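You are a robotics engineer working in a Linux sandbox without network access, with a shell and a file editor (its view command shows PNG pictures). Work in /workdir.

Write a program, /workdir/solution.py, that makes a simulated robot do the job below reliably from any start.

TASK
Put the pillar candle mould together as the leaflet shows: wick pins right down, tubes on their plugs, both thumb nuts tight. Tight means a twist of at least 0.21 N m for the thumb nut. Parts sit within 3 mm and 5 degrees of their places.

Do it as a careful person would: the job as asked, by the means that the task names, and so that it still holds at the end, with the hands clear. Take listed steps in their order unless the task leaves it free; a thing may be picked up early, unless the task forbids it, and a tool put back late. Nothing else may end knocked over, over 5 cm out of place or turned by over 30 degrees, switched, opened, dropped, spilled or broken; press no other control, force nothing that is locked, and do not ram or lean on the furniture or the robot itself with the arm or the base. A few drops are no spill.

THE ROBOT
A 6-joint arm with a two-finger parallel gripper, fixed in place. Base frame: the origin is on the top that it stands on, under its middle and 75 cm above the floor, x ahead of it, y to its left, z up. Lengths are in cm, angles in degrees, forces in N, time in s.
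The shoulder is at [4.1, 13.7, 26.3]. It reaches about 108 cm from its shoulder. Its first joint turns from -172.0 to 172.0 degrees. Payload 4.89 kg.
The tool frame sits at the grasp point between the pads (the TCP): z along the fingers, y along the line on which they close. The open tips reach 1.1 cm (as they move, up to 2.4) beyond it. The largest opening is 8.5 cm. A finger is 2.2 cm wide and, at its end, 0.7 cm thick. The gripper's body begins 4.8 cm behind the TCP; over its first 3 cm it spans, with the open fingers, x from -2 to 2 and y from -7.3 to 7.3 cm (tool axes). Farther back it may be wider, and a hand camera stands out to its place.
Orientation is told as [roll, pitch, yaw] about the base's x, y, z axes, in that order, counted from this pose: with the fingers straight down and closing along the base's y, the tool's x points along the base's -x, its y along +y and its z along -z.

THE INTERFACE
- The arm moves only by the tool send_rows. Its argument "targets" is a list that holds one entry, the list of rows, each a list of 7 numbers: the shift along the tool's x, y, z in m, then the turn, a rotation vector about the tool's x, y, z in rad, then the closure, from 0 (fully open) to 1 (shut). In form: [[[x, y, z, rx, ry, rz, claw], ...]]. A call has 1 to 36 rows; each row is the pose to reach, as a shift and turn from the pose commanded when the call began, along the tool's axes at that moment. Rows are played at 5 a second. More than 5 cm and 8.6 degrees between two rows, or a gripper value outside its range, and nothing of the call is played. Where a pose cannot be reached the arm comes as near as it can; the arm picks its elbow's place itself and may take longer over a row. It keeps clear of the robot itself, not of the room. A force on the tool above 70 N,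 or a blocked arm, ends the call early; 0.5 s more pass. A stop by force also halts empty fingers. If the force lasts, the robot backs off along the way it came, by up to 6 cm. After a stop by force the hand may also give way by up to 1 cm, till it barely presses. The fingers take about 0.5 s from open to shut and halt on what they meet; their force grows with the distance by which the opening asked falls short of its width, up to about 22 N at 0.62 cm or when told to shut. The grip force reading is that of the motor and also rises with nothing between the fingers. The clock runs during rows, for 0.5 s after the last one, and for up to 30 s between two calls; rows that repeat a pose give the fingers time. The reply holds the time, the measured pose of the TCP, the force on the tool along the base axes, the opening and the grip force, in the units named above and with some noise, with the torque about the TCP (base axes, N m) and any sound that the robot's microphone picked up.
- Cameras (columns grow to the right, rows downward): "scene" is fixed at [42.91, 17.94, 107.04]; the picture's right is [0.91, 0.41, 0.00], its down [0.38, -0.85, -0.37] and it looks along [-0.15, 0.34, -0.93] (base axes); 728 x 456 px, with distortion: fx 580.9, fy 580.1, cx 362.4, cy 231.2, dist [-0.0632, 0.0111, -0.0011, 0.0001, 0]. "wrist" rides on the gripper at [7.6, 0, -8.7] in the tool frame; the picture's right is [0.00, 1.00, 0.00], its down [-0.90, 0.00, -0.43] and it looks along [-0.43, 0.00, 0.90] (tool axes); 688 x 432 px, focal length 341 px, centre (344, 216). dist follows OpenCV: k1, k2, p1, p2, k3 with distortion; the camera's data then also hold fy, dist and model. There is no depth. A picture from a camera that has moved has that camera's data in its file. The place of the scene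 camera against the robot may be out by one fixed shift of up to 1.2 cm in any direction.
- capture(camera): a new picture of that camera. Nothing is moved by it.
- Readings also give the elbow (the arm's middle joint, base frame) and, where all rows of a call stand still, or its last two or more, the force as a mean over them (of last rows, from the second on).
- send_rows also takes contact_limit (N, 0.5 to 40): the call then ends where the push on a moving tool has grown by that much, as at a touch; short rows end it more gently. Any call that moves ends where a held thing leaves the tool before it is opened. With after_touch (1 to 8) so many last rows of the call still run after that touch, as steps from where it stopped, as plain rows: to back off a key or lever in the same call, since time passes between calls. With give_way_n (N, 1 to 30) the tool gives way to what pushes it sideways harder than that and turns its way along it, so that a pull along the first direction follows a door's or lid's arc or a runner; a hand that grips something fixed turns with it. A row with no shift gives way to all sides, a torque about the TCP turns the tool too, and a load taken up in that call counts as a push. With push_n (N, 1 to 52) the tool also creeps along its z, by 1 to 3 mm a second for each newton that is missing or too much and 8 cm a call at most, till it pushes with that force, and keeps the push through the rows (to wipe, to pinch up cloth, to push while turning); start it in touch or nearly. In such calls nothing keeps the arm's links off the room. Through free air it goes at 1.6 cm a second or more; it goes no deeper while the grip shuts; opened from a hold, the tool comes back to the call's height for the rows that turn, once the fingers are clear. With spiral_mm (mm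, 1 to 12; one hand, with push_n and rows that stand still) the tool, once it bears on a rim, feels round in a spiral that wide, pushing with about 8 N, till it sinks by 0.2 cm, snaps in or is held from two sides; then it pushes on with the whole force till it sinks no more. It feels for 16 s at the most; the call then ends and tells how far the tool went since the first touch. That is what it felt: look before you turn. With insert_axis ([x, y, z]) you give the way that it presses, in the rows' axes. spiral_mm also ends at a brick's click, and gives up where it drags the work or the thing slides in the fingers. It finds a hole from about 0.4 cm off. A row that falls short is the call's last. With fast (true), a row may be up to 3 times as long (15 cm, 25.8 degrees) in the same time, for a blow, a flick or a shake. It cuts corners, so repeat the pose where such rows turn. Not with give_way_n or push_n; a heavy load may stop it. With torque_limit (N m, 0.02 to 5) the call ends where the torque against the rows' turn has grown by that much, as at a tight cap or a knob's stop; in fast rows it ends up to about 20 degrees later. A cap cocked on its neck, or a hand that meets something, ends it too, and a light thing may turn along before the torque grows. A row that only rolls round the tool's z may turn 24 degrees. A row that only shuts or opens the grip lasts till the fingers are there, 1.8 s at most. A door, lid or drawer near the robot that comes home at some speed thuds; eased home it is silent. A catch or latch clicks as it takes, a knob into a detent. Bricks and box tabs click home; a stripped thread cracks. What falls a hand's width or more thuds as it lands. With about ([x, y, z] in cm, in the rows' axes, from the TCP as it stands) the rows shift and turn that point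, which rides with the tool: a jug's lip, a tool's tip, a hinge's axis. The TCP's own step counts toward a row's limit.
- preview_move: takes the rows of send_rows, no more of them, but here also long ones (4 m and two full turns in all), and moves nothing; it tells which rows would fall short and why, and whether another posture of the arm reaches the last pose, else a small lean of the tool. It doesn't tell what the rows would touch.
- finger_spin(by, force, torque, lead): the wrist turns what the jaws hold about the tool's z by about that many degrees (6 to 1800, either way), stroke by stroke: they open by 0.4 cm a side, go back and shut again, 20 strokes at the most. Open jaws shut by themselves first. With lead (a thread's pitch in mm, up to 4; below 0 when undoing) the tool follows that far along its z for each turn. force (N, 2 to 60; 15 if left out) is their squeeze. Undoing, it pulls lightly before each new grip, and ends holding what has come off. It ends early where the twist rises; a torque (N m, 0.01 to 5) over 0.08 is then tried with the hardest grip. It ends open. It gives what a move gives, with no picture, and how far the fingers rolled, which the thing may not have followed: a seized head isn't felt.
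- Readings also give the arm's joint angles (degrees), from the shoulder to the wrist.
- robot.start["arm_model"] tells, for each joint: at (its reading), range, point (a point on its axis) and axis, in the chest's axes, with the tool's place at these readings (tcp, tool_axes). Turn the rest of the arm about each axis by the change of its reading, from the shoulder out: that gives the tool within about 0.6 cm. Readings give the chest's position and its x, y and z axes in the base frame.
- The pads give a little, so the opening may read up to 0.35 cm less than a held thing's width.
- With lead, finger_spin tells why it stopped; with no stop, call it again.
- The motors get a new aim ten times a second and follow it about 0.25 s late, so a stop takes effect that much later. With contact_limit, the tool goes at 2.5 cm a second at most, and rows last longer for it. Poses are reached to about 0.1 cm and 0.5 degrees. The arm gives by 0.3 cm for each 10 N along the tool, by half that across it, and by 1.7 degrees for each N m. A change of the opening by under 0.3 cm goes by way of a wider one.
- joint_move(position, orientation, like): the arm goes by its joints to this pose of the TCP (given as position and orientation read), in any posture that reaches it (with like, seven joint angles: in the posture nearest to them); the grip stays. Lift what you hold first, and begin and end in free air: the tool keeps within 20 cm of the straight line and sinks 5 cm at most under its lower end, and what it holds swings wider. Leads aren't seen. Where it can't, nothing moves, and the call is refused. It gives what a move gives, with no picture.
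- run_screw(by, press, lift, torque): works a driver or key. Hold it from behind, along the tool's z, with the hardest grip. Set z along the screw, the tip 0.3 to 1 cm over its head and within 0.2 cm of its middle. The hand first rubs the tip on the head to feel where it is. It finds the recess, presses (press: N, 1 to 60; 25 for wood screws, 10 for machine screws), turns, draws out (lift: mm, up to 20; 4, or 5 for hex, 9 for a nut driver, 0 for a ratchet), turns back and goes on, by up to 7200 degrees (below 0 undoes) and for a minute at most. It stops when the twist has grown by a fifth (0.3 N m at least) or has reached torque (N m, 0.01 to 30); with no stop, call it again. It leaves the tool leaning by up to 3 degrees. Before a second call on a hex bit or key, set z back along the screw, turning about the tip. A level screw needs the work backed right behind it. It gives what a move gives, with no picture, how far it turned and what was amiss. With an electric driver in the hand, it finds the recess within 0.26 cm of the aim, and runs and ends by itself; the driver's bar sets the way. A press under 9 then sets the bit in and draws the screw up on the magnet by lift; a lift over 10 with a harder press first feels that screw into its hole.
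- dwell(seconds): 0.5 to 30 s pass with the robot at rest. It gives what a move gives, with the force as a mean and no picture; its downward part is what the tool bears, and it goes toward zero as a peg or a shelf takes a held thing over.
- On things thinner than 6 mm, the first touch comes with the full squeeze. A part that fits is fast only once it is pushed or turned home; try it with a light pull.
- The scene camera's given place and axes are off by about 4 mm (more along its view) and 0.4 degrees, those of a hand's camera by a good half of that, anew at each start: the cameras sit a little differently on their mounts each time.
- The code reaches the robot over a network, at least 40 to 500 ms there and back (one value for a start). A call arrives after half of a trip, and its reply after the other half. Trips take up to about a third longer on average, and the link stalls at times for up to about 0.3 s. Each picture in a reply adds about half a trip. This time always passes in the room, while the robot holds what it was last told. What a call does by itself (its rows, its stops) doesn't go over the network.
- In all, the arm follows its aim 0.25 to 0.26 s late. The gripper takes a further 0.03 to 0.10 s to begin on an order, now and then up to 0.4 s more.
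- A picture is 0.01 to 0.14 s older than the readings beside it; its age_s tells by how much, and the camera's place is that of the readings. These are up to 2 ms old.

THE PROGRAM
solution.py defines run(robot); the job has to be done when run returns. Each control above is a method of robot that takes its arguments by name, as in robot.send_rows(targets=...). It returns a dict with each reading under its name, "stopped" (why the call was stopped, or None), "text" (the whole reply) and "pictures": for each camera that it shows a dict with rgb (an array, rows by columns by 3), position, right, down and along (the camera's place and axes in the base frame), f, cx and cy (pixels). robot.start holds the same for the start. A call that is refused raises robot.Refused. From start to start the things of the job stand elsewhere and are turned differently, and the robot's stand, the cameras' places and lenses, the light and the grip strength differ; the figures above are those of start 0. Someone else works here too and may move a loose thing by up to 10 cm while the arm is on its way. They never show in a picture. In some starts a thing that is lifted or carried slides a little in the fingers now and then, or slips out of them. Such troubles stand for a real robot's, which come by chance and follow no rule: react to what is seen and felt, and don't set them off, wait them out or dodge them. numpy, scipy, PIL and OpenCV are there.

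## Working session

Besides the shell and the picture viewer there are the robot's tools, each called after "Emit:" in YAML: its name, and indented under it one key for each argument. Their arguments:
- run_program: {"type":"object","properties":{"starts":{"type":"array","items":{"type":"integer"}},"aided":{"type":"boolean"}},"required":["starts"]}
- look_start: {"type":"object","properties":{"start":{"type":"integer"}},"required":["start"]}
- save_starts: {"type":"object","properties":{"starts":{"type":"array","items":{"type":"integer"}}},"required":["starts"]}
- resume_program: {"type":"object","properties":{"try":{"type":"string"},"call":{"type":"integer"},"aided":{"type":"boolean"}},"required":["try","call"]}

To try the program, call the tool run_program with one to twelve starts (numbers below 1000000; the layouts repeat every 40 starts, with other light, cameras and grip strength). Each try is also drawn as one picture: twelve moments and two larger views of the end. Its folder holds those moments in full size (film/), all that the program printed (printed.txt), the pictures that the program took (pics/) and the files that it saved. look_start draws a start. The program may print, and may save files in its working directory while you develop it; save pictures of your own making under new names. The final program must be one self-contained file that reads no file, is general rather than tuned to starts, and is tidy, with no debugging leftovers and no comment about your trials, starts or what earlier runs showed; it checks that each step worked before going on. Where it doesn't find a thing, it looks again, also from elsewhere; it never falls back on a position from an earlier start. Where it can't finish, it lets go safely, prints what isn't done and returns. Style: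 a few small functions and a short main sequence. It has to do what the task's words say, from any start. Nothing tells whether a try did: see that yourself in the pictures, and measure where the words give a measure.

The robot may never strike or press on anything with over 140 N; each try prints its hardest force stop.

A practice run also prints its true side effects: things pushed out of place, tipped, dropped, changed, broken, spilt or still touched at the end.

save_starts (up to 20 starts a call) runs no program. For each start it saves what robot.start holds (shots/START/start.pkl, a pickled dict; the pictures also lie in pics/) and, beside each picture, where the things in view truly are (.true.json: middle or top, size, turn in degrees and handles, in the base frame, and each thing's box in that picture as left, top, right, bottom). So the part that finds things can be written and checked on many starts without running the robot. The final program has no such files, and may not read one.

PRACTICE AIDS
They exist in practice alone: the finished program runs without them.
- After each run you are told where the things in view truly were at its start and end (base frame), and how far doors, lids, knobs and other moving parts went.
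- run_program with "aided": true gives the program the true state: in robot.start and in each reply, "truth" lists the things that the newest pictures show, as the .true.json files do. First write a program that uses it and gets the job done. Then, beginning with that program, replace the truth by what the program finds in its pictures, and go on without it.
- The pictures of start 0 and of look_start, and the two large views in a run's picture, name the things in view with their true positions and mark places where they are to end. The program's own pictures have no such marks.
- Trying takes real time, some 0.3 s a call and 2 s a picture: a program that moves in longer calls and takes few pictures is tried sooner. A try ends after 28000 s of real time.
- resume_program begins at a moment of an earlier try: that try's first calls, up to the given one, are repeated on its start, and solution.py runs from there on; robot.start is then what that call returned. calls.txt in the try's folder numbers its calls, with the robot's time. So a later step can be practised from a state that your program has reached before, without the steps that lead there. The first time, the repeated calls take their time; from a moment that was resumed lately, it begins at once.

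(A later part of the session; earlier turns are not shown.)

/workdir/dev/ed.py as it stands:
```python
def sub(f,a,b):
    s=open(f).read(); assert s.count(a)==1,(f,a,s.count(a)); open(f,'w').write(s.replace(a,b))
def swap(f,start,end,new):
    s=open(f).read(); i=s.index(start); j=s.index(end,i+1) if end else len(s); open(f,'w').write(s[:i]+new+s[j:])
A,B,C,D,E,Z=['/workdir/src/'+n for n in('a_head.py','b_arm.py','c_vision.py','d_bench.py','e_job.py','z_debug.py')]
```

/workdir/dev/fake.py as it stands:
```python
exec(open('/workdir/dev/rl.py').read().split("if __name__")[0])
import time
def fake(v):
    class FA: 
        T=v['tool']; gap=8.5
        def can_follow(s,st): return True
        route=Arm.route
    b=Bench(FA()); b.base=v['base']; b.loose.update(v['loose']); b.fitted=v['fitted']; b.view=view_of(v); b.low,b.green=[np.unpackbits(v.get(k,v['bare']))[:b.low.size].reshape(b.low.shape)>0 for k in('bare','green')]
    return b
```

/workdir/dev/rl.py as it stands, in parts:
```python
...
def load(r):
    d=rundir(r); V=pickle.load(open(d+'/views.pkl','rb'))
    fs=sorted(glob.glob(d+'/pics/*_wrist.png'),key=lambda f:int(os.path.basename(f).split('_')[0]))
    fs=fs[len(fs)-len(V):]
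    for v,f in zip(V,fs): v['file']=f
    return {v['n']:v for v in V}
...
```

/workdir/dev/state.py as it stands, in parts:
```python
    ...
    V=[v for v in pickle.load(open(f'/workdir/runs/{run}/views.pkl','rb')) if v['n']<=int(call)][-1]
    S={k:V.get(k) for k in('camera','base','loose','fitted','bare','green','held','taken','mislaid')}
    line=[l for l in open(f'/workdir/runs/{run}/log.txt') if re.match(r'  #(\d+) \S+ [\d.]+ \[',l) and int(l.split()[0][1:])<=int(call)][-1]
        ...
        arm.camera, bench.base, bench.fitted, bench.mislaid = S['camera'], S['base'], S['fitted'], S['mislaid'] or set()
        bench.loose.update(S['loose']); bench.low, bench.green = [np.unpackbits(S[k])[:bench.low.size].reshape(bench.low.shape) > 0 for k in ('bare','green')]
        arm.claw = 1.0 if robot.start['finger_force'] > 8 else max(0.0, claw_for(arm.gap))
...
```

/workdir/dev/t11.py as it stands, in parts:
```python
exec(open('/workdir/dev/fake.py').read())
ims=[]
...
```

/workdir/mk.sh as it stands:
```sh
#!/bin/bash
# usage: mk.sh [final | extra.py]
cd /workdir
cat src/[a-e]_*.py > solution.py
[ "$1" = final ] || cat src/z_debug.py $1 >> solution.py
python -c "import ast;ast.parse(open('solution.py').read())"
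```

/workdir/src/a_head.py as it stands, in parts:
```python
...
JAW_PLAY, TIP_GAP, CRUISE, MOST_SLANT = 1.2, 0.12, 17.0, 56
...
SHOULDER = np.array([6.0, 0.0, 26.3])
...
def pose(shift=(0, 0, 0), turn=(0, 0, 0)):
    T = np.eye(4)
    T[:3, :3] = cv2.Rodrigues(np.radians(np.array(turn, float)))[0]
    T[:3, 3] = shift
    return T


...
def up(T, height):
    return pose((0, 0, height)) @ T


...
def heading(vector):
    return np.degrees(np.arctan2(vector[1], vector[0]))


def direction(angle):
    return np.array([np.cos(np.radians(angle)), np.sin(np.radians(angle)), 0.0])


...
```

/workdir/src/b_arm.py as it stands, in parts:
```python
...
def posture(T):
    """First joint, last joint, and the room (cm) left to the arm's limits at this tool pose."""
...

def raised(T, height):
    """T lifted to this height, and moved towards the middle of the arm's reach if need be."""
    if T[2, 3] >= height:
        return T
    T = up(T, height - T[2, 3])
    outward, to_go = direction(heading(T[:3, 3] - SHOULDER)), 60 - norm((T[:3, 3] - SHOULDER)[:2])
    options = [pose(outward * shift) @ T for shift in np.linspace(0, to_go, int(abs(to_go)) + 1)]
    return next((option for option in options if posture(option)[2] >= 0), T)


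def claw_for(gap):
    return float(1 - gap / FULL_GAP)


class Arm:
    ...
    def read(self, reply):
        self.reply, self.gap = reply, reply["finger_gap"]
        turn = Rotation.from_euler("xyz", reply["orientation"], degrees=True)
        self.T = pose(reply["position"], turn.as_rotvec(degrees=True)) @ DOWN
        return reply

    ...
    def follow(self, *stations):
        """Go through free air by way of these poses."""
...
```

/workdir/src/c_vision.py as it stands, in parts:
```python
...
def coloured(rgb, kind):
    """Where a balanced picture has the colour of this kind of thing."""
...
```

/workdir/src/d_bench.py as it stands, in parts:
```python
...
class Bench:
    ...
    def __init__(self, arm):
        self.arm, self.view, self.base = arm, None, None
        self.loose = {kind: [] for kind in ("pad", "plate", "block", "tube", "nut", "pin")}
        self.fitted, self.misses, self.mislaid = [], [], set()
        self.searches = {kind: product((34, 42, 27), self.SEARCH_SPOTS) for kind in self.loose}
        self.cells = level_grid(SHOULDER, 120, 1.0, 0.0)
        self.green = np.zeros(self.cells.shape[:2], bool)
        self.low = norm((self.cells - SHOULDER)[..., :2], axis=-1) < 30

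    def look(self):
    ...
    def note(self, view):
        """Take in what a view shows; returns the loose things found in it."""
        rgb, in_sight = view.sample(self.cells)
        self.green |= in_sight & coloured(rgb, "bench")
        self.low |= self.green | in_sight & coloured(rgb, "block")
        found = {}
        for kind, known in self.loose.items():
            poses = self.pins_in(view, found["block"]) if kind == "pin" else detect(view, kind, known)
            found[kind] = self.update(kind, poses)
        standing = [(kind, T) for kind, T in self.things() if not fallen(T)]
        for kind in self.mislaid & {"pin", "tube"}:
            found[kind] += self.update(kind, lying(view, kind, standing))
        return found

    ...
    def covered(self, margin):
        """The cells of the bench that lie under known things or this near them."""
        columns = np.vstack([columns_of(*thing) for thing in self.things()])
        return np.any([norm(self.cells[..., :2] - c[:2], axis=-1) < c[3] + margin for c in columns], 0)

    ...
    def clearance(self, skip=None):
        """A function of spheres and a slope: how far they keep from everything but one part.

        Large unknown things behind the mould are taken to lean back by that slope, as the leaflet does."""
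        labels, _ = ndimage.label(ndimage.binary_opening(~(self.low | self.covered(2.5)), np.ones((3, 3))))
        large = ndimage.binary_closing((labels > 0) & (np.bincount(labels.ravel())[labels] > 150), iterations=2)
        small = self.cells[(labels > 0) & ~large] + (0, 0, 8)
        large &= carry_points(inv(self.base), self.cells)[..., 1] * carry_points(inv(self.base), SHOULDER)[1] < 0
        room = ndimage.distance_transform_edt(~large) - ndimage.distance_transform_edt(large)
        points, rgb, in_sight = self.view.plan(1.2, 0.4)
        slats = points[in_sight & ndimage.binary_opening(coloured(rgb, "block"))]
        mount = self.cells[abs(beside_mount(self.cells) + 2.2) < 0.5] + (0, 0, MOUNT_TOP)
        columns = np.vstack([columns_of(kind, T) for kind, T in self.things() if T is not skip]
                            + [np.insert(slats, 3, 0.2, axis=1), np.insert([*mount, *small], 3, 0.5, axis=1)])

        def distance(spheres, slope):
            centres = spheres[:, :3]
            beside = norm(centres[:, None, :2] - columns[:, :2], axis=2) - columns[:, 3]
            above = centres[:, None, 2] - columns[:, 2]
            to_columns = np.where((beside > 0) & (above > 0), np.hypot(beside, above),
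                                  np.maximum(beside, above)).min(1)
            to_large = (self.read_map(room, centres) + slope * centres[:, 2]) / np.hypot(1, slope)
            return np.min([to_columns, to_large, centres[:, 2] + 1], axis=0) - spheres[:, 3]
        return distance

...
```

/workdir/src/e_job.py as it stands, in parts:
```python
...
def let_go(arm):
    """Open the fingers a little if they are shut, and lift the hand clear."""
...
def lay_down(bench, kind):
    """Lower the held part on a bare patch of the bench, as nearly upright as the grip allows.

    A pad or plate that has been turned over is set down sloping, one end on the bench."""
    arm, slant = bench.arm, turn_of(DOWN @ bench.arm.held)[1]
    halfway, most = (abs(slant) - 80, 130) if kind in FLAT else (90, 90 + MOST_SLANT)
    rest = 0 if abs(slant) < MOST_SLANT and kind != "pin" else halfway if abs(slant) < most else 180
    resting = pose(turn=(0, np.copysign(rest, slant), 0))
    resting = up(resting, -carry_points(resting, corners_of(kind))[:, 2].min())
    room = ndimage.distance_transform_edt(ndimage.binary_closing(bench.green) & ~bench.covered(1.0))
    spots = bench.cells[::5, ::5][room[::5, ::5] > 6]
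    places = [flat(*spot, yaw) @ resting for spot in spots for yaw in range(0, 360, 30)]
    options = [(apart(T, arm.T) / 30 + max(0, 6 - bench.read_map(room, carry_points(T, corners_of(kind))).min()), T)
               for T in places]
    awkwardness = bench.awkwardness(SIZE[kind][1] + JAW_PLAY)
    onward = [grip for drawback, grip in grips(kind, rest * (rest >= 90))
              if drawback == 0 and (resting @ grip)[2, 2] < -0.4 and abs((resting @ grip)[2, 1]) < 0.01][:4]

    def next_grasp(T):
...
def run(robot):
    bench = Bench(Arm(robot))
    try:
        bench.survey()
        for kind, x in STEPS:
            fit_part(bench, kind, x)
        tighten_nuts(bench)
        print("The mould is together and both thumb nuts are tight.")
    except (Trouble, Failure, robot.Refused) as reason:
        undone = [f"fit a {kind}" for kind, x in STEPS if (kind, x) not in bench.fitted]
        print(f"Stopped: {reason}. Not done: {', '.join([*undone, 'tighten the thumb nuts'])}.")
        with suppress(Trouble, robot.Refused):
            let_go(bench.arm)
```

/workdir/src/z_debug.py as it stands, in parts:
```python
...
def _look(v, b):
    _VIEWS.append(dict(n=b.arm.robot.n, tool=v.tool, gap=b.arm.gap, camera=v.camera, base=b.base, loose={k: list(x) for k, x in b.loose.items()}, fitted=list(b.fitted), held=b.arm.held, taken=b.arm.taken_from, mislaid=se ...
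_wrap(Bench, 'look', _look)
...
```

```bash
cd /workdir && cat > dev/t12.py <<'E'
import pickle,glob,sys,numpy as np,collections
R=collections.defaultdict(list)
for d in sorted(glob.glob('/workdir/runs/'+sys.argv[1]+'*')):
    V=pickle.load(open(d+'/views.pkl','rb'))
    for v in V[-6:]:
        T=v['truth']; nuts=[np.array(t['centre'][:2]) for t in T if t['name']=='nut' and t['centre'][2]>11]
        b=[t for t in T if t['name']=='base']
        if len(nuts)<2 or not b: continue
        u=nuts[0]-nuts[1]; u/=np.linalg.norm(u); c=(np.array(b[0]['centre'][:2])+nuts[0]+nuts[1])/3
        for t in T:
            if t['name'] in('pin','tube','pad','plate'):
                o=min(np.linalg.norm(np.array(t['centre'][:2])-c-u*x) for x in(-6.2,0,6.2)); R[t['name'],t['tilt']].append(o)
for k in sorted(R): print(k,len(R[k]),np.mean(R[k]).round(3),np.std(R[k]).round(3),np.max(R[k]).round(2))
E
python dev/t12.py 029; python dev/t12.py 021; ls start0/pics runs/029_start31 runs/029_start31/film
```

```text
('pad', 0) 60 0.057 0.043 0.17
('pin', 0) 17 0.026 0.027 0.11
('pin', 3) 162 0.244 0.039 0.32
('plate', 0) 60 0.07 0.048 0.17
('tube', 0) 180 0.077 0.048 0.28
('pad', 0) 26 0.07 0.048 0.14
('pin', 2) 9 0.189 0.023 0.2
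('pin', 3) 69 0.242 0.04 0.31
('plate', 0) 26 0.072 0.049 0.14
('tube', 0) 78 0.077 0.043 0.14
runs/029_start31:
calls.txt
film
film.png
log.txt
moves.pkl
pics
printed.txt
solution.py
views.pkl

runs/029_start31/film:
00_0s.png
01_39s.png
02_71s.png
03_103s.png
04_144s.png
05_179s.png
06_244s.png
07_307s.png
08_387s.png
09_480s.png
10_781s.png
11_931s.png

start0/pics:
000_scene.json
000_scene.png
000_wrist.json
000_wrist.png
```

View /workdir/runs/029_start31/film.png

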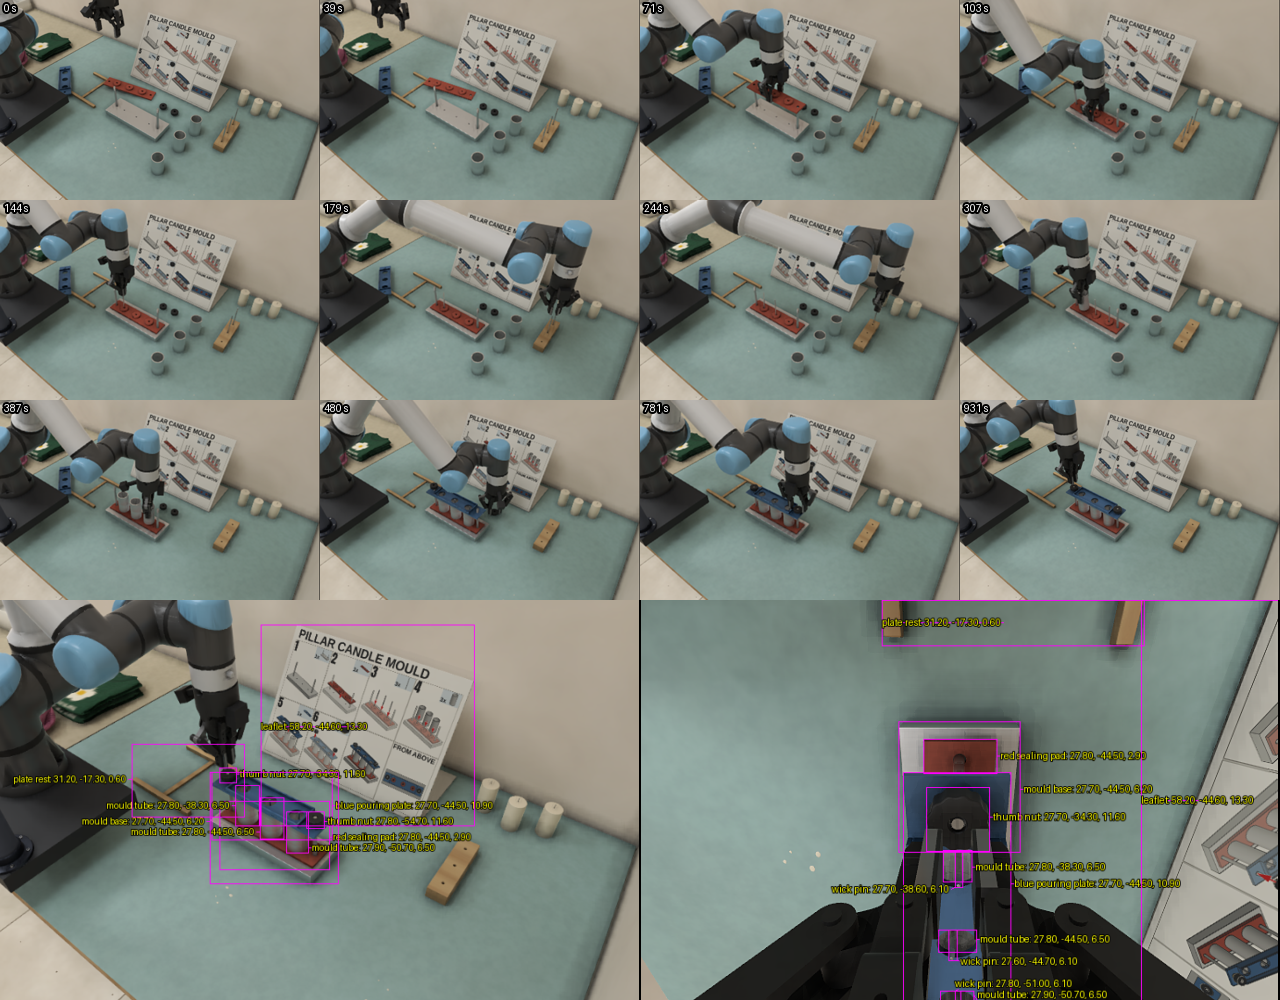

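```bash
cd /workdir && grep -ho "heard: [a-z, ]*" runs/029*/log.txt | sort | uniq -c; python - <<'E'
import pickle
for r in ('010_start6','018_start24'):
    V=pickle.load(open(f'runs/{r}/views.pkl','rb')); print(r,[v['n'] for v in V][:30],V[-1].keys())
E
grep -n "held thing left\|t 163\|t 150" runs/010_start6/log.txt runs/018_start24/log.txt | cut -c1-250; grep -h -A3 "held thing left" runs/0[012]*/log.txt | grep "TRUE \(pad\|plate\)" | cut -c1-100
```

```text
      1 heard: thud stopped in row 
010_start6 [2, 4, 6, 8, 10, 12, 14, 18] dict_keys(['n', 'tool', 'gap', 'camera', 'base', 'loose', 'slots', 'fitted', 'bare'])
018_start24 [2, 4, 6, 8, 10, 12, 14, 17, 25, 30, 35, 42, 44, 60, 65, 70, 75, 80, 85, 92, 99, 107] dict_keys(['n', 'tool', 'gap', 'camera', 'base', 'loose', 'slots', 'fitted', 'bare', 'truth', 'by', 'loc'])
runs/010_start6/log.txt:54:  #25 follow<travel<insert 51.8 [27.97, -39.73, 17.99] [0.2, 0.2, -46.0] F [0.1, -0.4, -0.2] Tq [0.01, -0.01, 0.0] gap 0.0 stopped in row 14: the held thing left the tool; the commanded pose is now the measured one
runs/010_start6/log.txt:55:    TRUE pad [22.8, -43.6, 2.7] y -52.0 t 163 [-0.7, 6.1]
runs/010_start6/log.txt:73:<run_path>.Trouble: the arm did not get there (stopped in row 14: the held thing left the tool; the commanded pose is now the measured one)
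runs/018_start24/log.txt:57:  #26 follow<travel<insert 66.6 [22.45, -32.62, 16.13] [-0.3, 0.5, -29.6] F [-0.6, 0.4, 0.2] Tq [0.01, 0.01, -0.03] gap 0.03 stopped in row 11: the held thing left the tool; the commanded pose is now the measured one
runs/018_start24/log.txt:79:    TRUE pad [20.2, -31.1, 2.5] y 1.0 t 150 [0.6, 4.4]
runs/018_start24/log.txt:83:    TRUE pad [20.1, -31.1, 5.5] y 1.0 t 150 [3.6, 7.4]
runs/018_start24/log.txt:230:    TRUE pad [22.9, -45.1, 9.3] y -90.0 t 163 [5.3, 13.3]
runs/018_start24/log.txt:233:    TRUE pad [22.9, -45.1, 9.2] y -90.0 t 163 [5.2, 13.3]
runs/018_start24/log.txt:242:    TRUE pad [22.8, -45.1, 9.7] y -90.0 t 163 [5.7, 13.7]
runs/018_start24/log.txt:246:    TRUE pad [22.9, -45.1, 9.2] y -90.0 t 163 [5.2, 13.3]
runs/018_start24/log.txt:250:    TRUE pad [22.9, -45.1, 9.1] y -90.0 t 163 [5.0, 13.3]
    TRUE pad [22.8, -43.6, 2.7] y -52.0 t 163 [-0.7, 6.1]
    TRUE pad [20.1, -31.2, 2.5] y 1.0 t 149 [0.6, 4.5]
    TRUE plate [39.1, -12.0, 1.2] y -177.0 t 13 [0.0, 2.5]
    TRUE pad [21.9, -26.9, 1.9] y -2.0 t 0 [1.2, 2.5]
    TRUE pad [31.1, -15.2, 0.7] y 151.0 t 0 [0.0, 1.3]
    TRUE pad [4.3, -72.9, 0.7] y -16.0 t 0 [0.0, 1.3]
    TRUE pad [34.1, -31.2, 1.5] y -62.0 t 19 [0.0, 3.0]
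```

```bash
cd /workdir && cat > /tmp/e.py <<'EOF'
exec(open('dev/ed.py').read())
sub(E,'''        with suppress(Trouble, robot.Refused):
            let_go(bench.arm)''','''    with suppress(Trouble, robot.Refused):
        let_go(bench.arm)
        bench.arm.follow(raised(bench.arm.T, 2 * CRUISE))''')
EOF
python /tmp/e.py; tail -18 src/e_job.py; grep "picked pad" runs/021_start6/log.txt runs/021_start24/log.txt
code='arm.held = np.eye(4); arm.taken_from = S["taken"] if S["taken"] is not None else flat(20,-25); arm.claw=1.0; bench.loose["pad"]=[]
recover(bench,"pad",bench.seat("pad",0.0)); fit_part(bench,"pad",0.0)'
python dev/state.py 021_start6 31 "$code" 021_start24 31 "$code"; grep -n "robot.start\['position'\]" dev/x_state.py
```

```text
        if abs(height_error(bench, "nut", x, NUT_TRAVEL)) > 0.3:
            raise Trouble("a thumb nut is stuck above the plate")


def run(robot):
    bench = Bench(Arm(robot))
    try:
        bench.survey()
        for kind, x in STEPS:
            fit_part(bench, kind, x)
        tighten_nuts(bench)
        print("The mould is together and both thumb nuts are tight.")
    except (Trouble, Failure, robot.Refused) as reason:
        undone = [f"fit a {kind}" for kind, x in STEPS if (kind, x) not in bench.fitted]
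        print(f"Stopped: {reason}. Not done: {', '.join([*undone, 'tighten the thumb nuts'])}.")
    with suppress(Trouble, robot.Refused):
        let_go(bench.arm)
        bench.arm.follow(raised(bench.arm.T, 2 * CRUISE))
runs/021_start6/log.txt:* picked pad [ 2.12  0.01 -1.69][-0.38 -0.38  0.55] #32
runs/021_start24/log.txt:* picked pad [ 2.05 -0.01 -1.47][-0.22 -0.15  0.88] #30
4:    if norm(np.subtract(robot.start['position'], [26.0, -28.9, 5.76])) < 0.15:
14:    if norm(np.subtract(robot.start['position'], [17.0, -27.79, 5.6])) < 0.15:
```

```bash
cd /workdir && sed -i 's/raised(bench.arm.T, 2 \* CRUISE)/raised(bench.arm.T, CRUISE + 11)/' src/e_job.py && sed -i 's/\[26.0, -28.9, 5.76\]/[27.97, -39.73, 17.99]/; s/\[17.0, -27.79, 5.6\]/[22.45, -32.62, 16.13]/' dev/x_state.py && ./mk.sh dev/x_state.py; sed -n '24,28p' runs/010_start6/calls.txt | cut -c1-150; sed -n '25,28p' runs/018_start24/calls.txt | cut -c1-150
```

```text
24 48.4 s send_rows
25 51.8 s send_rows
25 63.6 s capture
26 66.6 s send_rows
27 68.5 s send_rows
28 69.8 s send_rows
```

Emit:
resume_program:
  try: "010_start6"
  call: 25
  aided: true

```text
start 6: the program ran to its end; ended at 192 s after 75 calls; force stops 0; side effects: none; picture: runs/030_start6/film.png
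truly, at the start (base frame, cm): red sealing pad middle [28.1, -28.8, 1.9], turned 1.0 degrees; blue pouring plate middle [39.7, -13.7, 1.5], turned 177.0 degrees; wick pin middle [28.6, -87.5, 6.1], turned -75.0 degrees; mould tube middle [21.1, -71.5, 3.8], turned -124.0 degrees; wick pin middle [33.5, -86.2, 6.1], turned -75.0 degrees; mould tube middle [29.5, -68.5, 3.8], turned 36.0 degrees; wick pin middle [38.3, -84.8, 6.1], turned -75.0 degrees; mould tube middle [36.3, -76.9, 3.8], turned 10.0 degrees; thumb nut middle [41.2, -40.5, 0.9], turned -21.0 degrees; thumb nut middle [40.1, -62.7, 0.9], turned -7.0 degrees; mould base middle [27.8, -49.6, 6.2], turned -90.0 degrees
truly, at the end (base frame, cm): red sealing pad middle [27.8, -49.6, 2.9], turned 90.0 degrees; blue pouring plate middle [39.6, -13.7, 1.5], turned 176.0 degrees; wick pin middle [28.6, -87.5, 6.1], turned -75.0 degrees; mould tube middle [21.1, -71.5, 3.8], turned -124.0 degrees; wick pin middle [33.5, -86.2, 6.1], turned -75.0 degrees; mould tube middle [29.5, -68.5, 3.8], turned 36.0 degrees; wick pin middle [38.3, -84.8, 6.1], turned -75.0 degrees; mould tube middle [36.3, -76.9, 3.8], turned 10.0 degrees; thumb nut middle [41.2, -40.5, 0.9], turned -21.0 degrees; thumb nut middle [40.1, -62.7, 0.9], turned -7.0 degrees; mould base middle [27.8, -49.6, 6.2], turned -90.0 degrees; leaflet middle [56.2, -49.8, 13.3], turned -91.0 degrees; plate rest middle [28.0, -24.0, 0.6], turned -89.0 degrees; pin block middle [33.6, -86.1, 1.3], turned -75.0 degrees
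```

Emit:
resume_program:
  try: "018_start24"
  call: 26
  aided: true

```text
start 24: the program ran to its end; ended at 499 s after 663 calls; force stops 0; side effects: none; picture: runs/031_start24/film.png
truly, at the start (base frame, cm): red sealing pad middle [22.5, -25.7, 1.9], turned -3.0 degrees; blue pouring plate middle [23.9, -5.5, 1.3], turned -32.0 degrees; wick pin middle [31.0, -78.9, 6.1], turned -81.0 degrees; mould tube middle [6.8, -59.8, 3.8], turned -173.0 degrees; wick pin middle [36.0, -78.0, 6.1], turned -81.0 degrees; mould tube middle [18.5, -66.6, 3.8], turned -90.0 degrees; wick pin middle [40.9, -77.2, 6.1], turned -81.0 degrees; mould tube middle [31.4, -66.1, 3.8], turned -57.0 degrees; thumb nut middle [36.6, -40.1, 0.9], turned -90.0 degrees; thumb nut middle [32.5, -52.1, 0.9], turned 21.0 degrees; leaflet middle [53.2, -44.6, 13.3], turned -90.0 degrees; mould base middle [22.8, -44.6, 6.2], turned -90.0 degrees; plate rest middle [22.7, -20.9, 0.6], turned -93.0 degrees; ivory pillar candle middle [56.8, -74.6, 3.4], turned -90.0 degrees; pin block middle [36.1, -78.0, 1.3], turned -81.0 degrees
truly, at the end (base frame, cm): red sealing pad middle [16.5, -85.3, 0.7], turned -32.0 degrees; blue pouring plate middle [23.8, -5.6, 1.3], turned -33.0 degrees; wick pin middle [31.0, -78.9, 6.1], turned -81.0 degrees; mould tube middle [6.8, -59.8, 3.8], turned -173.0 degrees; wick pin middle [36.0, -78.0, 6.1], turned -81.0 degrees; mould tube middle [18.5, -66.6, 3.8], turned -90.0 degrees; wick pin middle [40.9, -77.2, 6.1], turned -81.0 degrees; mould tube middle [31.4, -66.1, 3.8], turned -57.0 degrees; thumb nut middle [32.5, -52.1, 0.9], turned 21.0 degrees; pin block middle [36.1, -78.0, 1.3], turned -81.0 degrees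; ivory pillar candle middle [54.8, -81.1, 3.4], turned -90.0 degrees; ivory pillar candle middle [57.3, -87.6, 3.4], turned -90.0 degrees
Trying again: the place is out of reach.
Trying again: the place is out of reach.
Trying again: the place is out of reach.
Trying again: the place is out of reach.
Trying again: the place is out of reach.
Trying again: the place is out of reach.
Trying again: the place is out of reach.
!! TROUBLE in lay_down the place is out of reach
!! TROUBLE in lay_down the place is out of reach
!! TROUBLE in lay_down the place is out of reach
!! TROUBLE in lay_down the place is out of reach
!! TROUBLE in lay_down the place is out of reach
!! TROUBLE in lay_down the place is out of reach
!! TROUBLE in lay_down the place is out of reach
!! TROUBLE in lay_down the place is out of reach
!! TROUBLE in lay_down the place is out of reach
!! TROUBLE in lay_down the place is out of reach
!! TROUBLE in lay_down the place is out of reach
!! TROUBLE in lay_down the place is out of reach
!! TROUBLE in lay_down the place is out of reach
!! TROUBLE in lay_down the place is out of reach
!! ENDED the pad could not be fitted
```

```bash
cd /workdir; ./sm 030; grep "grasp\|laid\|TRUE pad\|leant" runs/030_start6/log.txt | cut -c1-150 | head -40; echo; grep -v "can_follow\|saw\|TRUE [^p]\|TRUE p[il]\|taken" runs/031_start24/log.txt | cut -c1-170 | head -60;  grep "can_follow<best_option<lay_down" runs/031_start24/log.txt | head -42 | sed 's/row [0-9, ]*(/(/' | cut -c1-170
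```

```text
== 030_start6: SLID pad [ 0.01 0.03 -0.22] t178 #19 follow laid pad #25 SLID pad [-0.4 0.06 0.33] t66 #40 follow laid pad #50 SLID pad [ 0.49 -0.05 -0.24] t0 #62 follow inhand pad [ 0.49 -0.01 -1.69][ 0.19 -0.08 -0.12] d0.49 #63 0.39 pad;
    TRUE pad [22.8, -43.6, 2.7] y -52.0 t 163 [-0.7, 6.1]
   grasp pad (22.60 -43.65 3.37 y128.1 t162.9) held [ 2.    0.   -0.83][  0. 180.   0.] room 1.0 clear 0.61 wrist 12.6
    TRUE pad [22.7, -43.5, 5.6] y -52.0 t 163 [2.2, 9.0]
    TRUE pad [16.3, -35.0, 5.6] y -120.0 t 178 [4.6, 6.6]
    TRUE pad [15.8, -35.0, 1.6] y -120.0 t 178 [0.5, 2.8]
    TRUE pad [15.7, -35.0, 1.3] y -120.0 t 172 [-0.5, 3.1]
* laid pad #25
   grasp pad (15.63 -34.98 1.96 y60.3 t172.5) held [-4.1   0.   -9.42][  0. 120.   0.] room 3.3 clear 1.32 wrist 6.8
    TRUE pad [15.7, -34.9, 1.3] y -120.0 t 172 [-0.5, 3.1]
    TRUE pad [15.9, -34.8, 4.5] y -120.0 t 172 [2.6, 6.3]
    TRUE pad [17.8, -52.8, 18.9] y 160.0 t 108 [7.5, 30.4]
    TRUE pad [9.0, -30.1, 10.9] y 0.0 t 66 [0.0, 21.7]
    TRUE pad [8.9, -30.1, 10.9] y 0.0 t 66 [0.0, 21.7]
    TRUE pad [11.4, -30.1, 9.6] y 0.0 t 52 [0.0, 19.1]
    TRUE pad [15.9, -30.5, 1.6] y -2.0 t 4 [0.0, 3.1]
* laid pad #50
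   grasp pad (16.00 -30.49 0.90 y-2.1 t4.2) held [ 0.    0.   -1.43][ 0. -0.  0.] room 0.6 clear 1.52 wrist 9.6
   grasp pad (15.97 -30.50 1.04 y-2.2 t4.7) held [ 0.    0.   -1.43][ 0. -0.  0.] room 0.6 clear 1.65 wrist 9.8
    TRUE pad [16.0, -30.5, 4.6] y -3.0 t 4 [3.0, 6.1]
    TRUE pad [27.9, -50.1, 14.9] y 90.0 t 0 [14.2, 15.6]
    TRUE pad [27.8, -49.6, 13.3] y 90.0 t 0 [12.6, 14.0]
    TRUE pad [27.8, -49.6, 13.4] y 90.0 t 0 [12.7, 14.1]
    TRUE pad [27.8, -49.6, 10.2] y 90.0 t 0 [9.5, 10.9]
    TRUE pad [27.9, -49.6, 7.0] y 90.0 t 0 [6.3, 7.7]
    TRUE pad [27.8, -49.6, 3.8] y 90.0 t 0 [3.1, 4.6]
    TRUE pad [27.8, -49.6, 3.1] y 90.0 t 0 [2.5, 3.8]
    TRUE pad [27.8, -49.6, 2.9] y 90.0 t 0 [2.2, 3.5]

    TRUE pad [20.1, -31.2, 2.5] y 1.0 t 149 [0.6, 4.5]
  #2 set_gap<let_go<recover 68.6 [22.42, -32.61, 16.14] [-0.3, 0.5, -29.5] F [-0.1, -0.6, 0.1] Tq [0.01, 0.0, -0.02] gap 1.2 mF[-0.35, 0.02, 0.19]
  #3 follow<let_go<recover 70.2 [22.49, -32.61, 16.93] [-0.3, 0.5, -29.5] F [0.7, 0.3, 0.5] Tq [0.03, 0.0, -0.02] gap 1.2 mF[-0.07, -0.01, -0.05]
  #5 follow<travel<aim_at 73.2 [18.75, -24.6, 23.13] [-0.2, 15.1, -20.2] F [0.2, -0.4, 0.4] Tq [-0.02, 0.02, 0.0] gap 8.47 mF[-0.21, 0.53, -0.16]
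  #8 follow<travel<aim_at 77.1 [22.73, -31.94, 16.08] [0.1, 25.2, -19.9] F [-0.3, -0.1, 0.6] Tq [-0.02, 0.01, 0.01] gap 8.47 mF[0.34, -0.28, -0.4]
   grasp pad (20.09 -30.84 3.13 y0.9 t149.6) held [-7.    0.   -0.83][  0. 180.   0.] room 1.8 clear 1.48 wrist 3.0
  #15 follow<pick<fetch 86.3 [27.29, -30.11, 5.79] [-30.4, -0.6, 1.2] F [0.1, 0.3, 0.2] Tq [0.0, 0.0, -0.02] gap 6.61 mF[0.13, -0.3, -0.16]
  #16 feel<pick<fetch 88.2 [27.12, -30.53, 4.02] [-30.7, -0.3, 0.7] F [-0.4, -0.3, -0.3] Tq [0.0, -0.01, 0.02] gap 6.61
  #17 settle<pick<fetch 89.3 [27.15, -30.32, 3.84] [-30.7, -0.3, 0.7] F [0.3, -1.0, -0.8] Tq [-0.05, 0.03, 0.01] gap 6.61
  #18 shut_on<pick<fetch 91.5 [27.15, -30.34, 3.86] [-30.5, 0.0, 0.7] F [-0.2, 0.2, 1.4] Tq [0.0, -0.13, 0.01] gap 5.42 mF[0.24, 0.07, 0.32]
    TRUE pad [20.1, -31.2, 2.5] y 0.0 t 149 [0.6, 4.5]
  #19 follow<pick<fetch 93.0 [27.14, -30.32, 6.96] [-30.5, -0.2, 0.7] F [0.0, 0.2, -1.1] Tq [0.04, -0.06, 0.01] gap 5.42 mF[-0.13, 0.45, -1.01]
    TRUE pad [20.1, -31.2, 5.6] y 0.0 t 149 [3.7, 7.6]
   inhand pad [-7.06  0.   -0.84][ -0.   179.7    0.12] d0.00 #20
* picked pad [-7.06  0.   -0.84][ -0.   179.7    0.12] #20
  #23 follow<lay_down<fetch 101.5 [22.43, -88.49, 7.16] [-0.1, 0.3, -29.8] F [0.0, 0.2, -1.4] Tq [-0.02, -0.04, 0.0] gap 5.42 mF[-0.12, 0.2, -1.12]
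    TRUE pad [16.4, -85.0, 4.7] y -30.0 t 173 [2.7, 6.8]
* SLID pad [ 0.11  0.01 -0.93] t173 #23 follow
  #24 feel<lay_down<fetch 104.0 [22.23, -88.54, 3.91] [-0.1, 0.2, -29.8] F [0.6, 0.0, -2.2] Tq [0.0, -0.06, 0.02] gap 5.42 stopped in row 9: TOUCH
    TRUE pad [16.2, -85.1, 1.6] y -30.0 t 174 [-0.4, 3.5]
  #25 set_gap<let_go<lay_down 105.8 [22.27, -88.54, 3.96] [-0.1, 0.2, -29.8] F [0.2, 0.6, 0.8] Tq [-0.01, -0.02, 0.02] gap 6.57 mF[-0.08, -0.05, -0.04]
    TRUE pad [16.3, -85.1, 0.7] y -30.0 t 180 [0.0, 1.3]
  #26 follow<let_go<lay_down 108.1 [22.25, -88.28, 17.16] [-0.1, 0.2, -29.8] F [0.3, -0.3, 0.3] Tq [0.0, 0.0, 0.03] gap 6.57 mF[-0.14, -0.02, 0.25]
  #28 follow<travel<aim_at 111.0 [15.66, -85.23, 19.14] [0.3, 14.9, -20.2] F [-0.3, -0.6, 1.0] Tq [-0.05, -0.01, 0.02] gap 8.52 mF[-0.18, 0.0, 0.13]
* laid pad #29
  #31 follow<travel<aim_at 115.4 [19.24, -85.26, 14.04] [-0.1, 25.1, 0.3] F [0.0, 0.5, 1.1] Tq [-0.02, 0.0, 0.04] gap 8.52 mF[-0.04, -0.29, -0.11]
   grasp pad (16.33 -85.17 1.37 y150.2 t179.1) held [-4.42  0.   -9.31][  0. 120.   0.] room 1.0 clear 1.37 wrist 5.7
  #34 follow<pick<fetch 125.4 [8.7, -76.04, 17.22] [-2.1, 55.1, 179.1] F [-0.2, 0.0, 0.8] Tq [0.02, -0.01, 0.01] gap 6.57 mF[-0.31, -0.11, 0.0]
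  #35 follow<pick<fetch 128.5 [7.64, -79.94, 4.11] [-1.7, 60.4, 148.3] F [0.3, 0.5, 0.3] Tq [0.03, -0.01, 0.0] gap 6.57 mF[-0.18, 0.16, -0.32]
  #36 feel<pick<fetch 130.4 [7.21, -80.24, 2.31] [-1.9, 60.4, 148.7] F [0.0, -0.3, -0.3] Tq [-0.02, 0.02, -0.01] gap 6.57
  #37 settle<pick<fetch 131.6 [7.41, -80.0, 2.11] [-1.9, 60.4, 148.8] F [0.1, -0.5, -0.2] Tq [0.04, -0.03, -0.01] gap 6.57
  #38 shut_on<pick<fetch 133.5 [7.46, -80.0, 2.12] [-1.8, 60.4, 148.9] F [-0.4, 0.0, 0.0] Tq [0.02, -0.02, -0.04] gap 5.38 mF[-0.08, 0.2, 0.16]
    TRUE pad [16.4, -85.1, 0.7] y -30.0 t 180 [0.0, 1.3]
  #39 follow<pick<fetch 135.0 [7.45, -80.17, 5.08] [-1.8, 60.2, 148.8] F [0.4, -0.7, -1.7] Tq [0.08, 0.1, 0.03] gap 5.38 mF[-0.01, 0.15, -0.9]
    TRUE pad [16.4, -85.3, 3.6] y -30.0 t 180 [2.9, 4.3]
   inhand pad [-4.42  0.   -9.3 ][ -0.02 119.95   0.03] d0.00 #40
* picked pad [-4.42  0.   -9.3 ][ -0.02 119.95   0.03] #40
!! TROUBLE in lay_down the place is out of reach
!! TROUBLE in lay_down the place is out of reach
  #113 feel<put_back<recover 164.4 [7.26, -80.1, 2.11] [-1.6, 60.6, 148.5] F [0.5, 0.5, -0.6] Tq [0.04, 0.03, 0.01] gap 5.38 stopped in row 9: TOUCH
    TRUE pad [16.2, -85.3, 0.7] y -30.0 t 180 [0.0, 1.3]
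  #114 set_gap<let_go<recover 166.1 [7.26, -80.1, 2.1] [-1.6, 60.6, 148.5] F [0.2, 0.1, 0.0] Tq [0.04, -0.02, -0.02] gap 6.65 mF[-0.05, 0.15, 0.04]
  #115 follow<let_go<recover 168.2 [7.5, -80.26, 17.25] [-1.7, 60.6, 148.5] F [-0.3, 0.8, 0.3] Tq [0.04, -0.01, 0.02] gap 6.65 mF[0.16, -0.02, 0.21]
  #117 follow<travel<aim_at 172.5 [16.98, -85.68, 22.72] [0.0, 14.7, 140.0] F [0.5, -0.9, 0.5] Tq [0.02, -0.03, 0.0] gap 8.52 mF[-0.07, -0.24, -0.17]
  #120 follow<travel<aim_at 175.6 [13.89, -83.51, 14.25] [-0.1, 25.1, 140.0] F [-0.1, 0.2, -0.3] Tq [0.0, 0.03, -0.01] gap 8.52 mF[0.01, 0.26, -0.43]
   grasp pad (16.19 -85.31 1.37 y149.6 t179.9) held [-4.52  0.   -9.26][  0. 120.   0.] room 1.2 clear 1.38 wrist 5.4
  #123 follow<pick<fetch 181.3 [7.38, -80.09, 4.42] [0.2, 60.1, 149.9] F [0.3, -0.1, 0.7] Tq [-0.04, 0.05, -0.03] gap 6.63 mF[0.49, -0.18, -0.36]
  #124 feel<pick<fetch 183.4 [7.43, -80.06, 2.21] [0.2, 60.1, 149.9] F [0.1, 0.5, -0.5] Tq [0.02, 0.03, 0.0] gap 6.63
  #125 settle<pick<fetch 184.5 [7.2, -80.17, 2.11] [0.2, 60.1, 149.9] F [-0.8, -0.1, -0.8] Tq [0.02, -0.03, 0.01] gap 6.63
  #126 settle<pick<fetch 185.6 [7.39, -80.14, 1.98] [0.2, 60.1, 149.9] F [-0.1, -0.2, 0.5] Tq [-0.04, -0.04, 0.01] gap 6.63
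  #127 settle<pick<fetch 186.7 [7.29, -80.2, 2.06] [0.2, 60.1, 149.9] F [-0.5, -1.0, 0.9] Tq [0.03, 0.0, 0.02] gap 6.63
  #128 settle<pick<fetch 187.9 [7.3, -80.07, 2.18] [0.3, 60.1, 149.9] F [-0.5, 0.4, 0.5] Tq [0.02, -0.02, 0.01] gap 6.63
  #129 settle<pick<fetch 189.0 [7.36, -80.07, 2.01] [0.2, 60.1, 149.9] F [-0.3, 0.9, 0.1] Tq [0.0, 0.0, 0.04] gap 6.63
  #130 settle<pick<fetch 190.2 [7.39, -80.07, 2.12] [0.2, 60.1, 149.9] F [-0.1, 0.0, 0.0] Tq [-0.01, 0.01, 0.0] gap 6.63
  #131 shut_on<pick<fetch 192.2 [7.37, -80.08, 2.14] [0.3, 59.9, 149.9] F [0.2, -1.1, 1.7] Tq [0.02, 0.01, -0.02] gap 5.42 mF[0.01, 0.13, 0.22]
    TRUE pad [16.2, -85.3, 0.7] y -31.0 t 180 [0.0, 1.4]
  #132 follow<pick<fetch 193.7 [7.37, -80.14, 4.98] [0.3, 59.7, 149.8] F [0.1, 0.7, -0.6] Tq [0.05, 0.09, 0.0] gap 5.42 mF[-0.07, 0.18, -1.16]
    TRUE pad [16.2, -85.4, 3.5] y -31.0 t 180 [2.8, 4.2]
   inhand pad [-4.48  0.   -9.26][  0.06 120.07  -0.1 ] d0.00 #133
* picked pad [-4.48  0.   -9.26][  0.06 120.07  -0.1 ] #133
  #21 can_follow<best_option<lay_down every row is in reach
  #22 can_follow<best_option<lay_down every row is in reach
  #41 can_follow<best_option<lay_down would fall short: (row 4: the arm would meet the robot's body; short by 2.0 cm and 0.0 degrees; another posture of the arm reaches t
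  #42 can_follow<best_option<lay_down would fall short: (row 4: the arm would meet the robot's body; short by 2.0 cm and 0.0 degrees; another posture of the arm reaches t
  #43 can_follow<best_option<lay_down would fall short: (row 4: the arm would meet the robot's body; short by 2.0 cm and 0.0 degrees; another posture of the arm reaches t
  #44 can_follow<best_option<lay_down would fall short: (row 4: the arm would meet the robot's body; short by 2.0 cm and 0.0 degrees; another posture of the arm reaches t
  #45 can_follow<best_option<lay_down would fall short: (row 4: the arm would meet the robot's body; short by 2.0 cm and 0.0 degrees; another posture of the arm reaches t
  #46 can_follow<best_option<lay_down would fall short: (row 4: the arm would meet the robot's body; short by 4.7 cm and 0.0 degrees; another posture of the arm reaches t
  #47 can_follow<best_option<lay_down would fall short: (row 4: the arm would meet the robot's body; short by 4.7 cm and 0.0 degrees; another posture of the arm reaches t
  #48 can_follow<best_option<lay_down would fall short: (row 4: the arm would meet the robot's body; short by 2.0 cm and 0.0 degrees; another posture of the arm reaches t
  #49 can_follow<best_option<lay_down would fall short: (row 4: the arm would meet the robot's body; short by 2.0 cm and 0.0 degrees; another posture of the arm reaches t
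  #50 can_follow<best_option<lay_down would fall short: (row 4: the arm would meet the robot's body; short by 2.0 cm and 0.0 degrees; another posture of the arm reaches t
  #51 can_follow<best_option<lay_down would fall short: (row 4: the arm would meet the robot's body; short by 2.0 cm and 0.0 degrees; another posture of the arm reaches t
  #52 can_follow<best_option<lay_down would fall short: (row 4: the arm would meet the robot's body; short by 2.0 cm and 0.0 degrees; another posture of the arm reaches t
  #53 can_follow<best_option<lay_down would fall short: (row 4: the arm would meet the robot's body; short by 4.7 cm and 0.0 degrees; another posture of the arm reaches t
  #54 can_follow<best_option<lay_down would fall short: (row 4: the arm would meet the robot's body; short by 2.0 cm and 0.0 degrees; another posture of the arm reaches t
  #55 can_follow<best_option<lay_down would fall short: (row 4: the arm would meet the robot's body; short by 2.0 cm and 0.0 degrees; another posture of the arm reaches t
  #56 can_follow<best_option<lay_down would fall short: (row 4: the arm would meet the robot's body; short by 2.0 cm and 0.0 degrees; another posture of the arm reaches t
  #57 can_follow<best_option<lay_down would fall short: (row 4: the arm would meet the robot's body; short by 2.0 cm and 0.0 degrees; another posture of the arm reaches t
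  #58 can_follow<best_option<lay_down would fall short: (row 4: the arm would meet the robot's body; short by 2.0 cm and 0.0 degrees; another posture of the arm reaches t
  #59 can_follow<best_option<lay_down would fall short: (row 4: the arm would meet the robot's body; short by 2.0 cm and 0.0 degrees; another posture of the arm reaches t
  #60 can_follow<best_option<lay_down would fall short: (row 4: the arm would meet the robot's body; short by 4.7 cm and 0.0 degrees; another posture of the arm reaches t
  #61 can_follow<best_option<lay_down would fall short: (row 4: the arm would meet the robot's body; short by 2.0 cm and 0.0 degrees; no clear posture reaches the last po
  #62 can_follow<best_option<lay_down would fall short: (row 4: the arm would meet the robot's body; short by 2.0 cm and 0.0 degrees; another posture of the arm reaches t
  #63 can_follow<best_option<lay_down would fall short: (row 4: the arm would meet the robot's body; short by 2.0 cm and 0.0 degrees; another posture of the arm reaches t
  #64 can_follow<best_option<lay_down would fall short: (row 4: the arm would meet the robot's body; short by 2.0 cm and 0.0 degrees; no clear posture reaches the last po
  #65 can_follow<best_option<lay_down would fall short: (row 3: the arm would meet the robot's body; short by 5.9 cm and 0.0 degrees; another posture of the arm reaches t
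  #66 can_follow<best_option<lay_down would fall short: (row 3: the arm would meet the robot's body; short by 5.9 cm and 0.0 degrees; no clear posture reaches the last po
  #67 can_follow<best_option<lay_down would fall short: (row 4: the arm would meet the robot's body; short by 2.0 cm and 0.0 degrees; another posture of the arm reaches t
  #68 can_follow<best_option<lay_down would fall short: (row 4: the arm would meet the robot's body; short by 4.7 cm and 0.0 degrees; no clear posture reaches the last po
  #69 can_follow<best_option<lay_down would fall short: (row 4: the arm would meet the robot's body; short by 4.7 cm and 0.0 degrees; no clear posture reaches the last po
  #70 can_follow<best_option<lay_down would fall short: (row 4: the arm would meet the robot's body; short by 4.7 cm and 0.0 degrees; another posture of the arm reaches t
  #71 can_follow<best_option<lay_down would fall short: (row 4: the arm would meet the robot's body; short by 4.7 cm and 0.0 degrees; no clear posture reaches the last po
  #72 can_follow<best_option<lay_down would fall short: (row 4: the arm would meet the robot's body; short by 4.7 cm and 0.0 degrees; another posture of the arm reaches t
  #73 can_follow<best_option<lay_down would fall short: (row 4: the arm would meet the robot's body; short by 4.7 cm and 0.0 degrees; no clear posture reaches the last po
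  #74 can_follow<best_option<lay_down would fall short: (row 3: the arm would meet the robot's body; short by 5.9 cm and 0.0 degrees; no clear posture reaches the last po
  #75 can_follow<best_option<lay_down would fall short: (row 4: the arm would meet the robot's body; short by 4.7 cm and 0.0 degrees; no clear posture reaches the last p
  #76 can_follow<best_option<lay_down would fall short: (row 4: the arm would meet the robot's body; short by 4.7 cm and 0.0 degrees; no clear posture reaches the last po
  #77 can_follow<best_option<lay_down would fall short: (row 4: the arm would meet the robot's body; short by 2.0 cm and 0.0 degrees; another posture of the arm reaches t
  #78 can_follow<best_option<lay_down would fall short: (row 4: the arm would meet the robot's body; short by 2.0 cm and 0.0 degrees; another posture of the arm reaches t
  #79 can_follow<best_option<lay_down would fall short: (row 4: the arm would meet the robot's body; short by 2.0 cm and 0.0 degrees; another posture of the arm reaches t
  #80 can_follow<best_option<lay_down would fall short: (row 4: the arm would meet the robot's body; short by 2.0 cm and 0.0 degrees; another posture of the arm reaches t
```

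```bash
cd /workdir && cat > /tmp/e.py <<'EOF'
exec(open('dev/ed.py').read())
swap(B,'def raised(T, height):','def claw_for','''def raised(T, height):
    """T lifted to this height, and if need be moved towards the middle of the arm's reach or sideways."""
    if T[2, 3] >= height:
        return T
    T = up(T, height - T[2, 3])
    bearing, to_go = heading(T[:3, 3] - SHOULDER), 60 - norm((T[:3, 3] - SHOULDER)[:2])
    shifts = [length * direction(bearing) for length in np.linspace(0, to_go, int(abs(to_go)) + 1)]
    shifts += [length * direction(bearing + side) for length in range(2, 20, 2) for side in (-90, 90)]
    return next((pose(shift) @ T for shift in shifts if posture(pose(shift) @ T)[2] >= 0), T)


''')
sub(D,'''        self.green = np.zeros(self.cells.shape[:2], bool)
        self.low = norm((self.cells - SHOULDER)[..., :2], axis=-1) < 30
''','''        self.green, self.wooden = np.zeros((2, *self.cells.shape[:2]), bool)
''')
sub(D,'''        self.low |= self.green | in_sight & coloured(rgb, "block")
''','''        self.wooden |= in_sight & coloured(rgb, "block")
''')
sub(D,'''        labels, _ = ndimage.label(ndimage.binary_opening(~(self.low | self.covered(2.5)), np.ones((3, 3))))
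''','''        known = self.green | self.wooden | self.covered(2.5) | (norm((self.cells - SHOULDER)[..., :2], axis=-1) < 30)
        labels, _ = ndimage.label(ndimage.binary_opening(~known, np.ones((3, 3))))
''')
sub(E,'''    room = ndimage.distance_transform_edt(ndimage.binary_closing(bench.green) & ~bench.covered(1.0))
''','''    room = ndimage.distance_transform_edt(ndimage.binary_closing(bench.green) & ~bench.wooden & ~bench.covered(1.0))
''')
sub(Z,"bare=np.packbits(b.low)","bare=np.packbits(b.wooden), wood=1")
sub('dev/fake.py',"b.low,b.green=[np.unpackbits(v.get(k,v['bare']))[:b.low.size].reshape(b.low.shape)>0 for k in('bare','green')]","b.wooden,b.green=[np.unpackbits(v.get(k,v['bare']))[:b.green.size].reshape(b.green.shape)>0 for k in('bare','green')]\n    if not v.get('wood'): b.wooden&=~b.green")
sub('dev/state.py',"bench.low, bench.green = [np.unpackbits(S[k])[:bench.low.size].reshape(bench.low.shape) > 0 for k in ('bare','green')]","bench.wooden, bench.green = [np.unpackbits(S[k])[:bench.green.size].reshape(bench.green.shape) > 0 for k in ('bare','green')]; bench.wooden &= ~bench.green | bool(S['wood'])")
sub('dev/state.py',"'taken','mislaid')","'taken','mislaid','wood')")
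EOF
python /tmp/e.py; grep -n "\.low" src/*.py; ./mk.sh
```

```text
src/e_job.py:112:        arm.lower_to(up(grasp, -TIP_GAP), 2.0)
src/e_job.py:185:        arm.lower_to(place @ inv(arm.held), 2.0)
src/e_job.py:226:        left = arm.lower_to(seat @ inv(arm.held), PUSH[kind])
src/e_job.py:243:        arm.lower_to(place, PUSH[kind])
```

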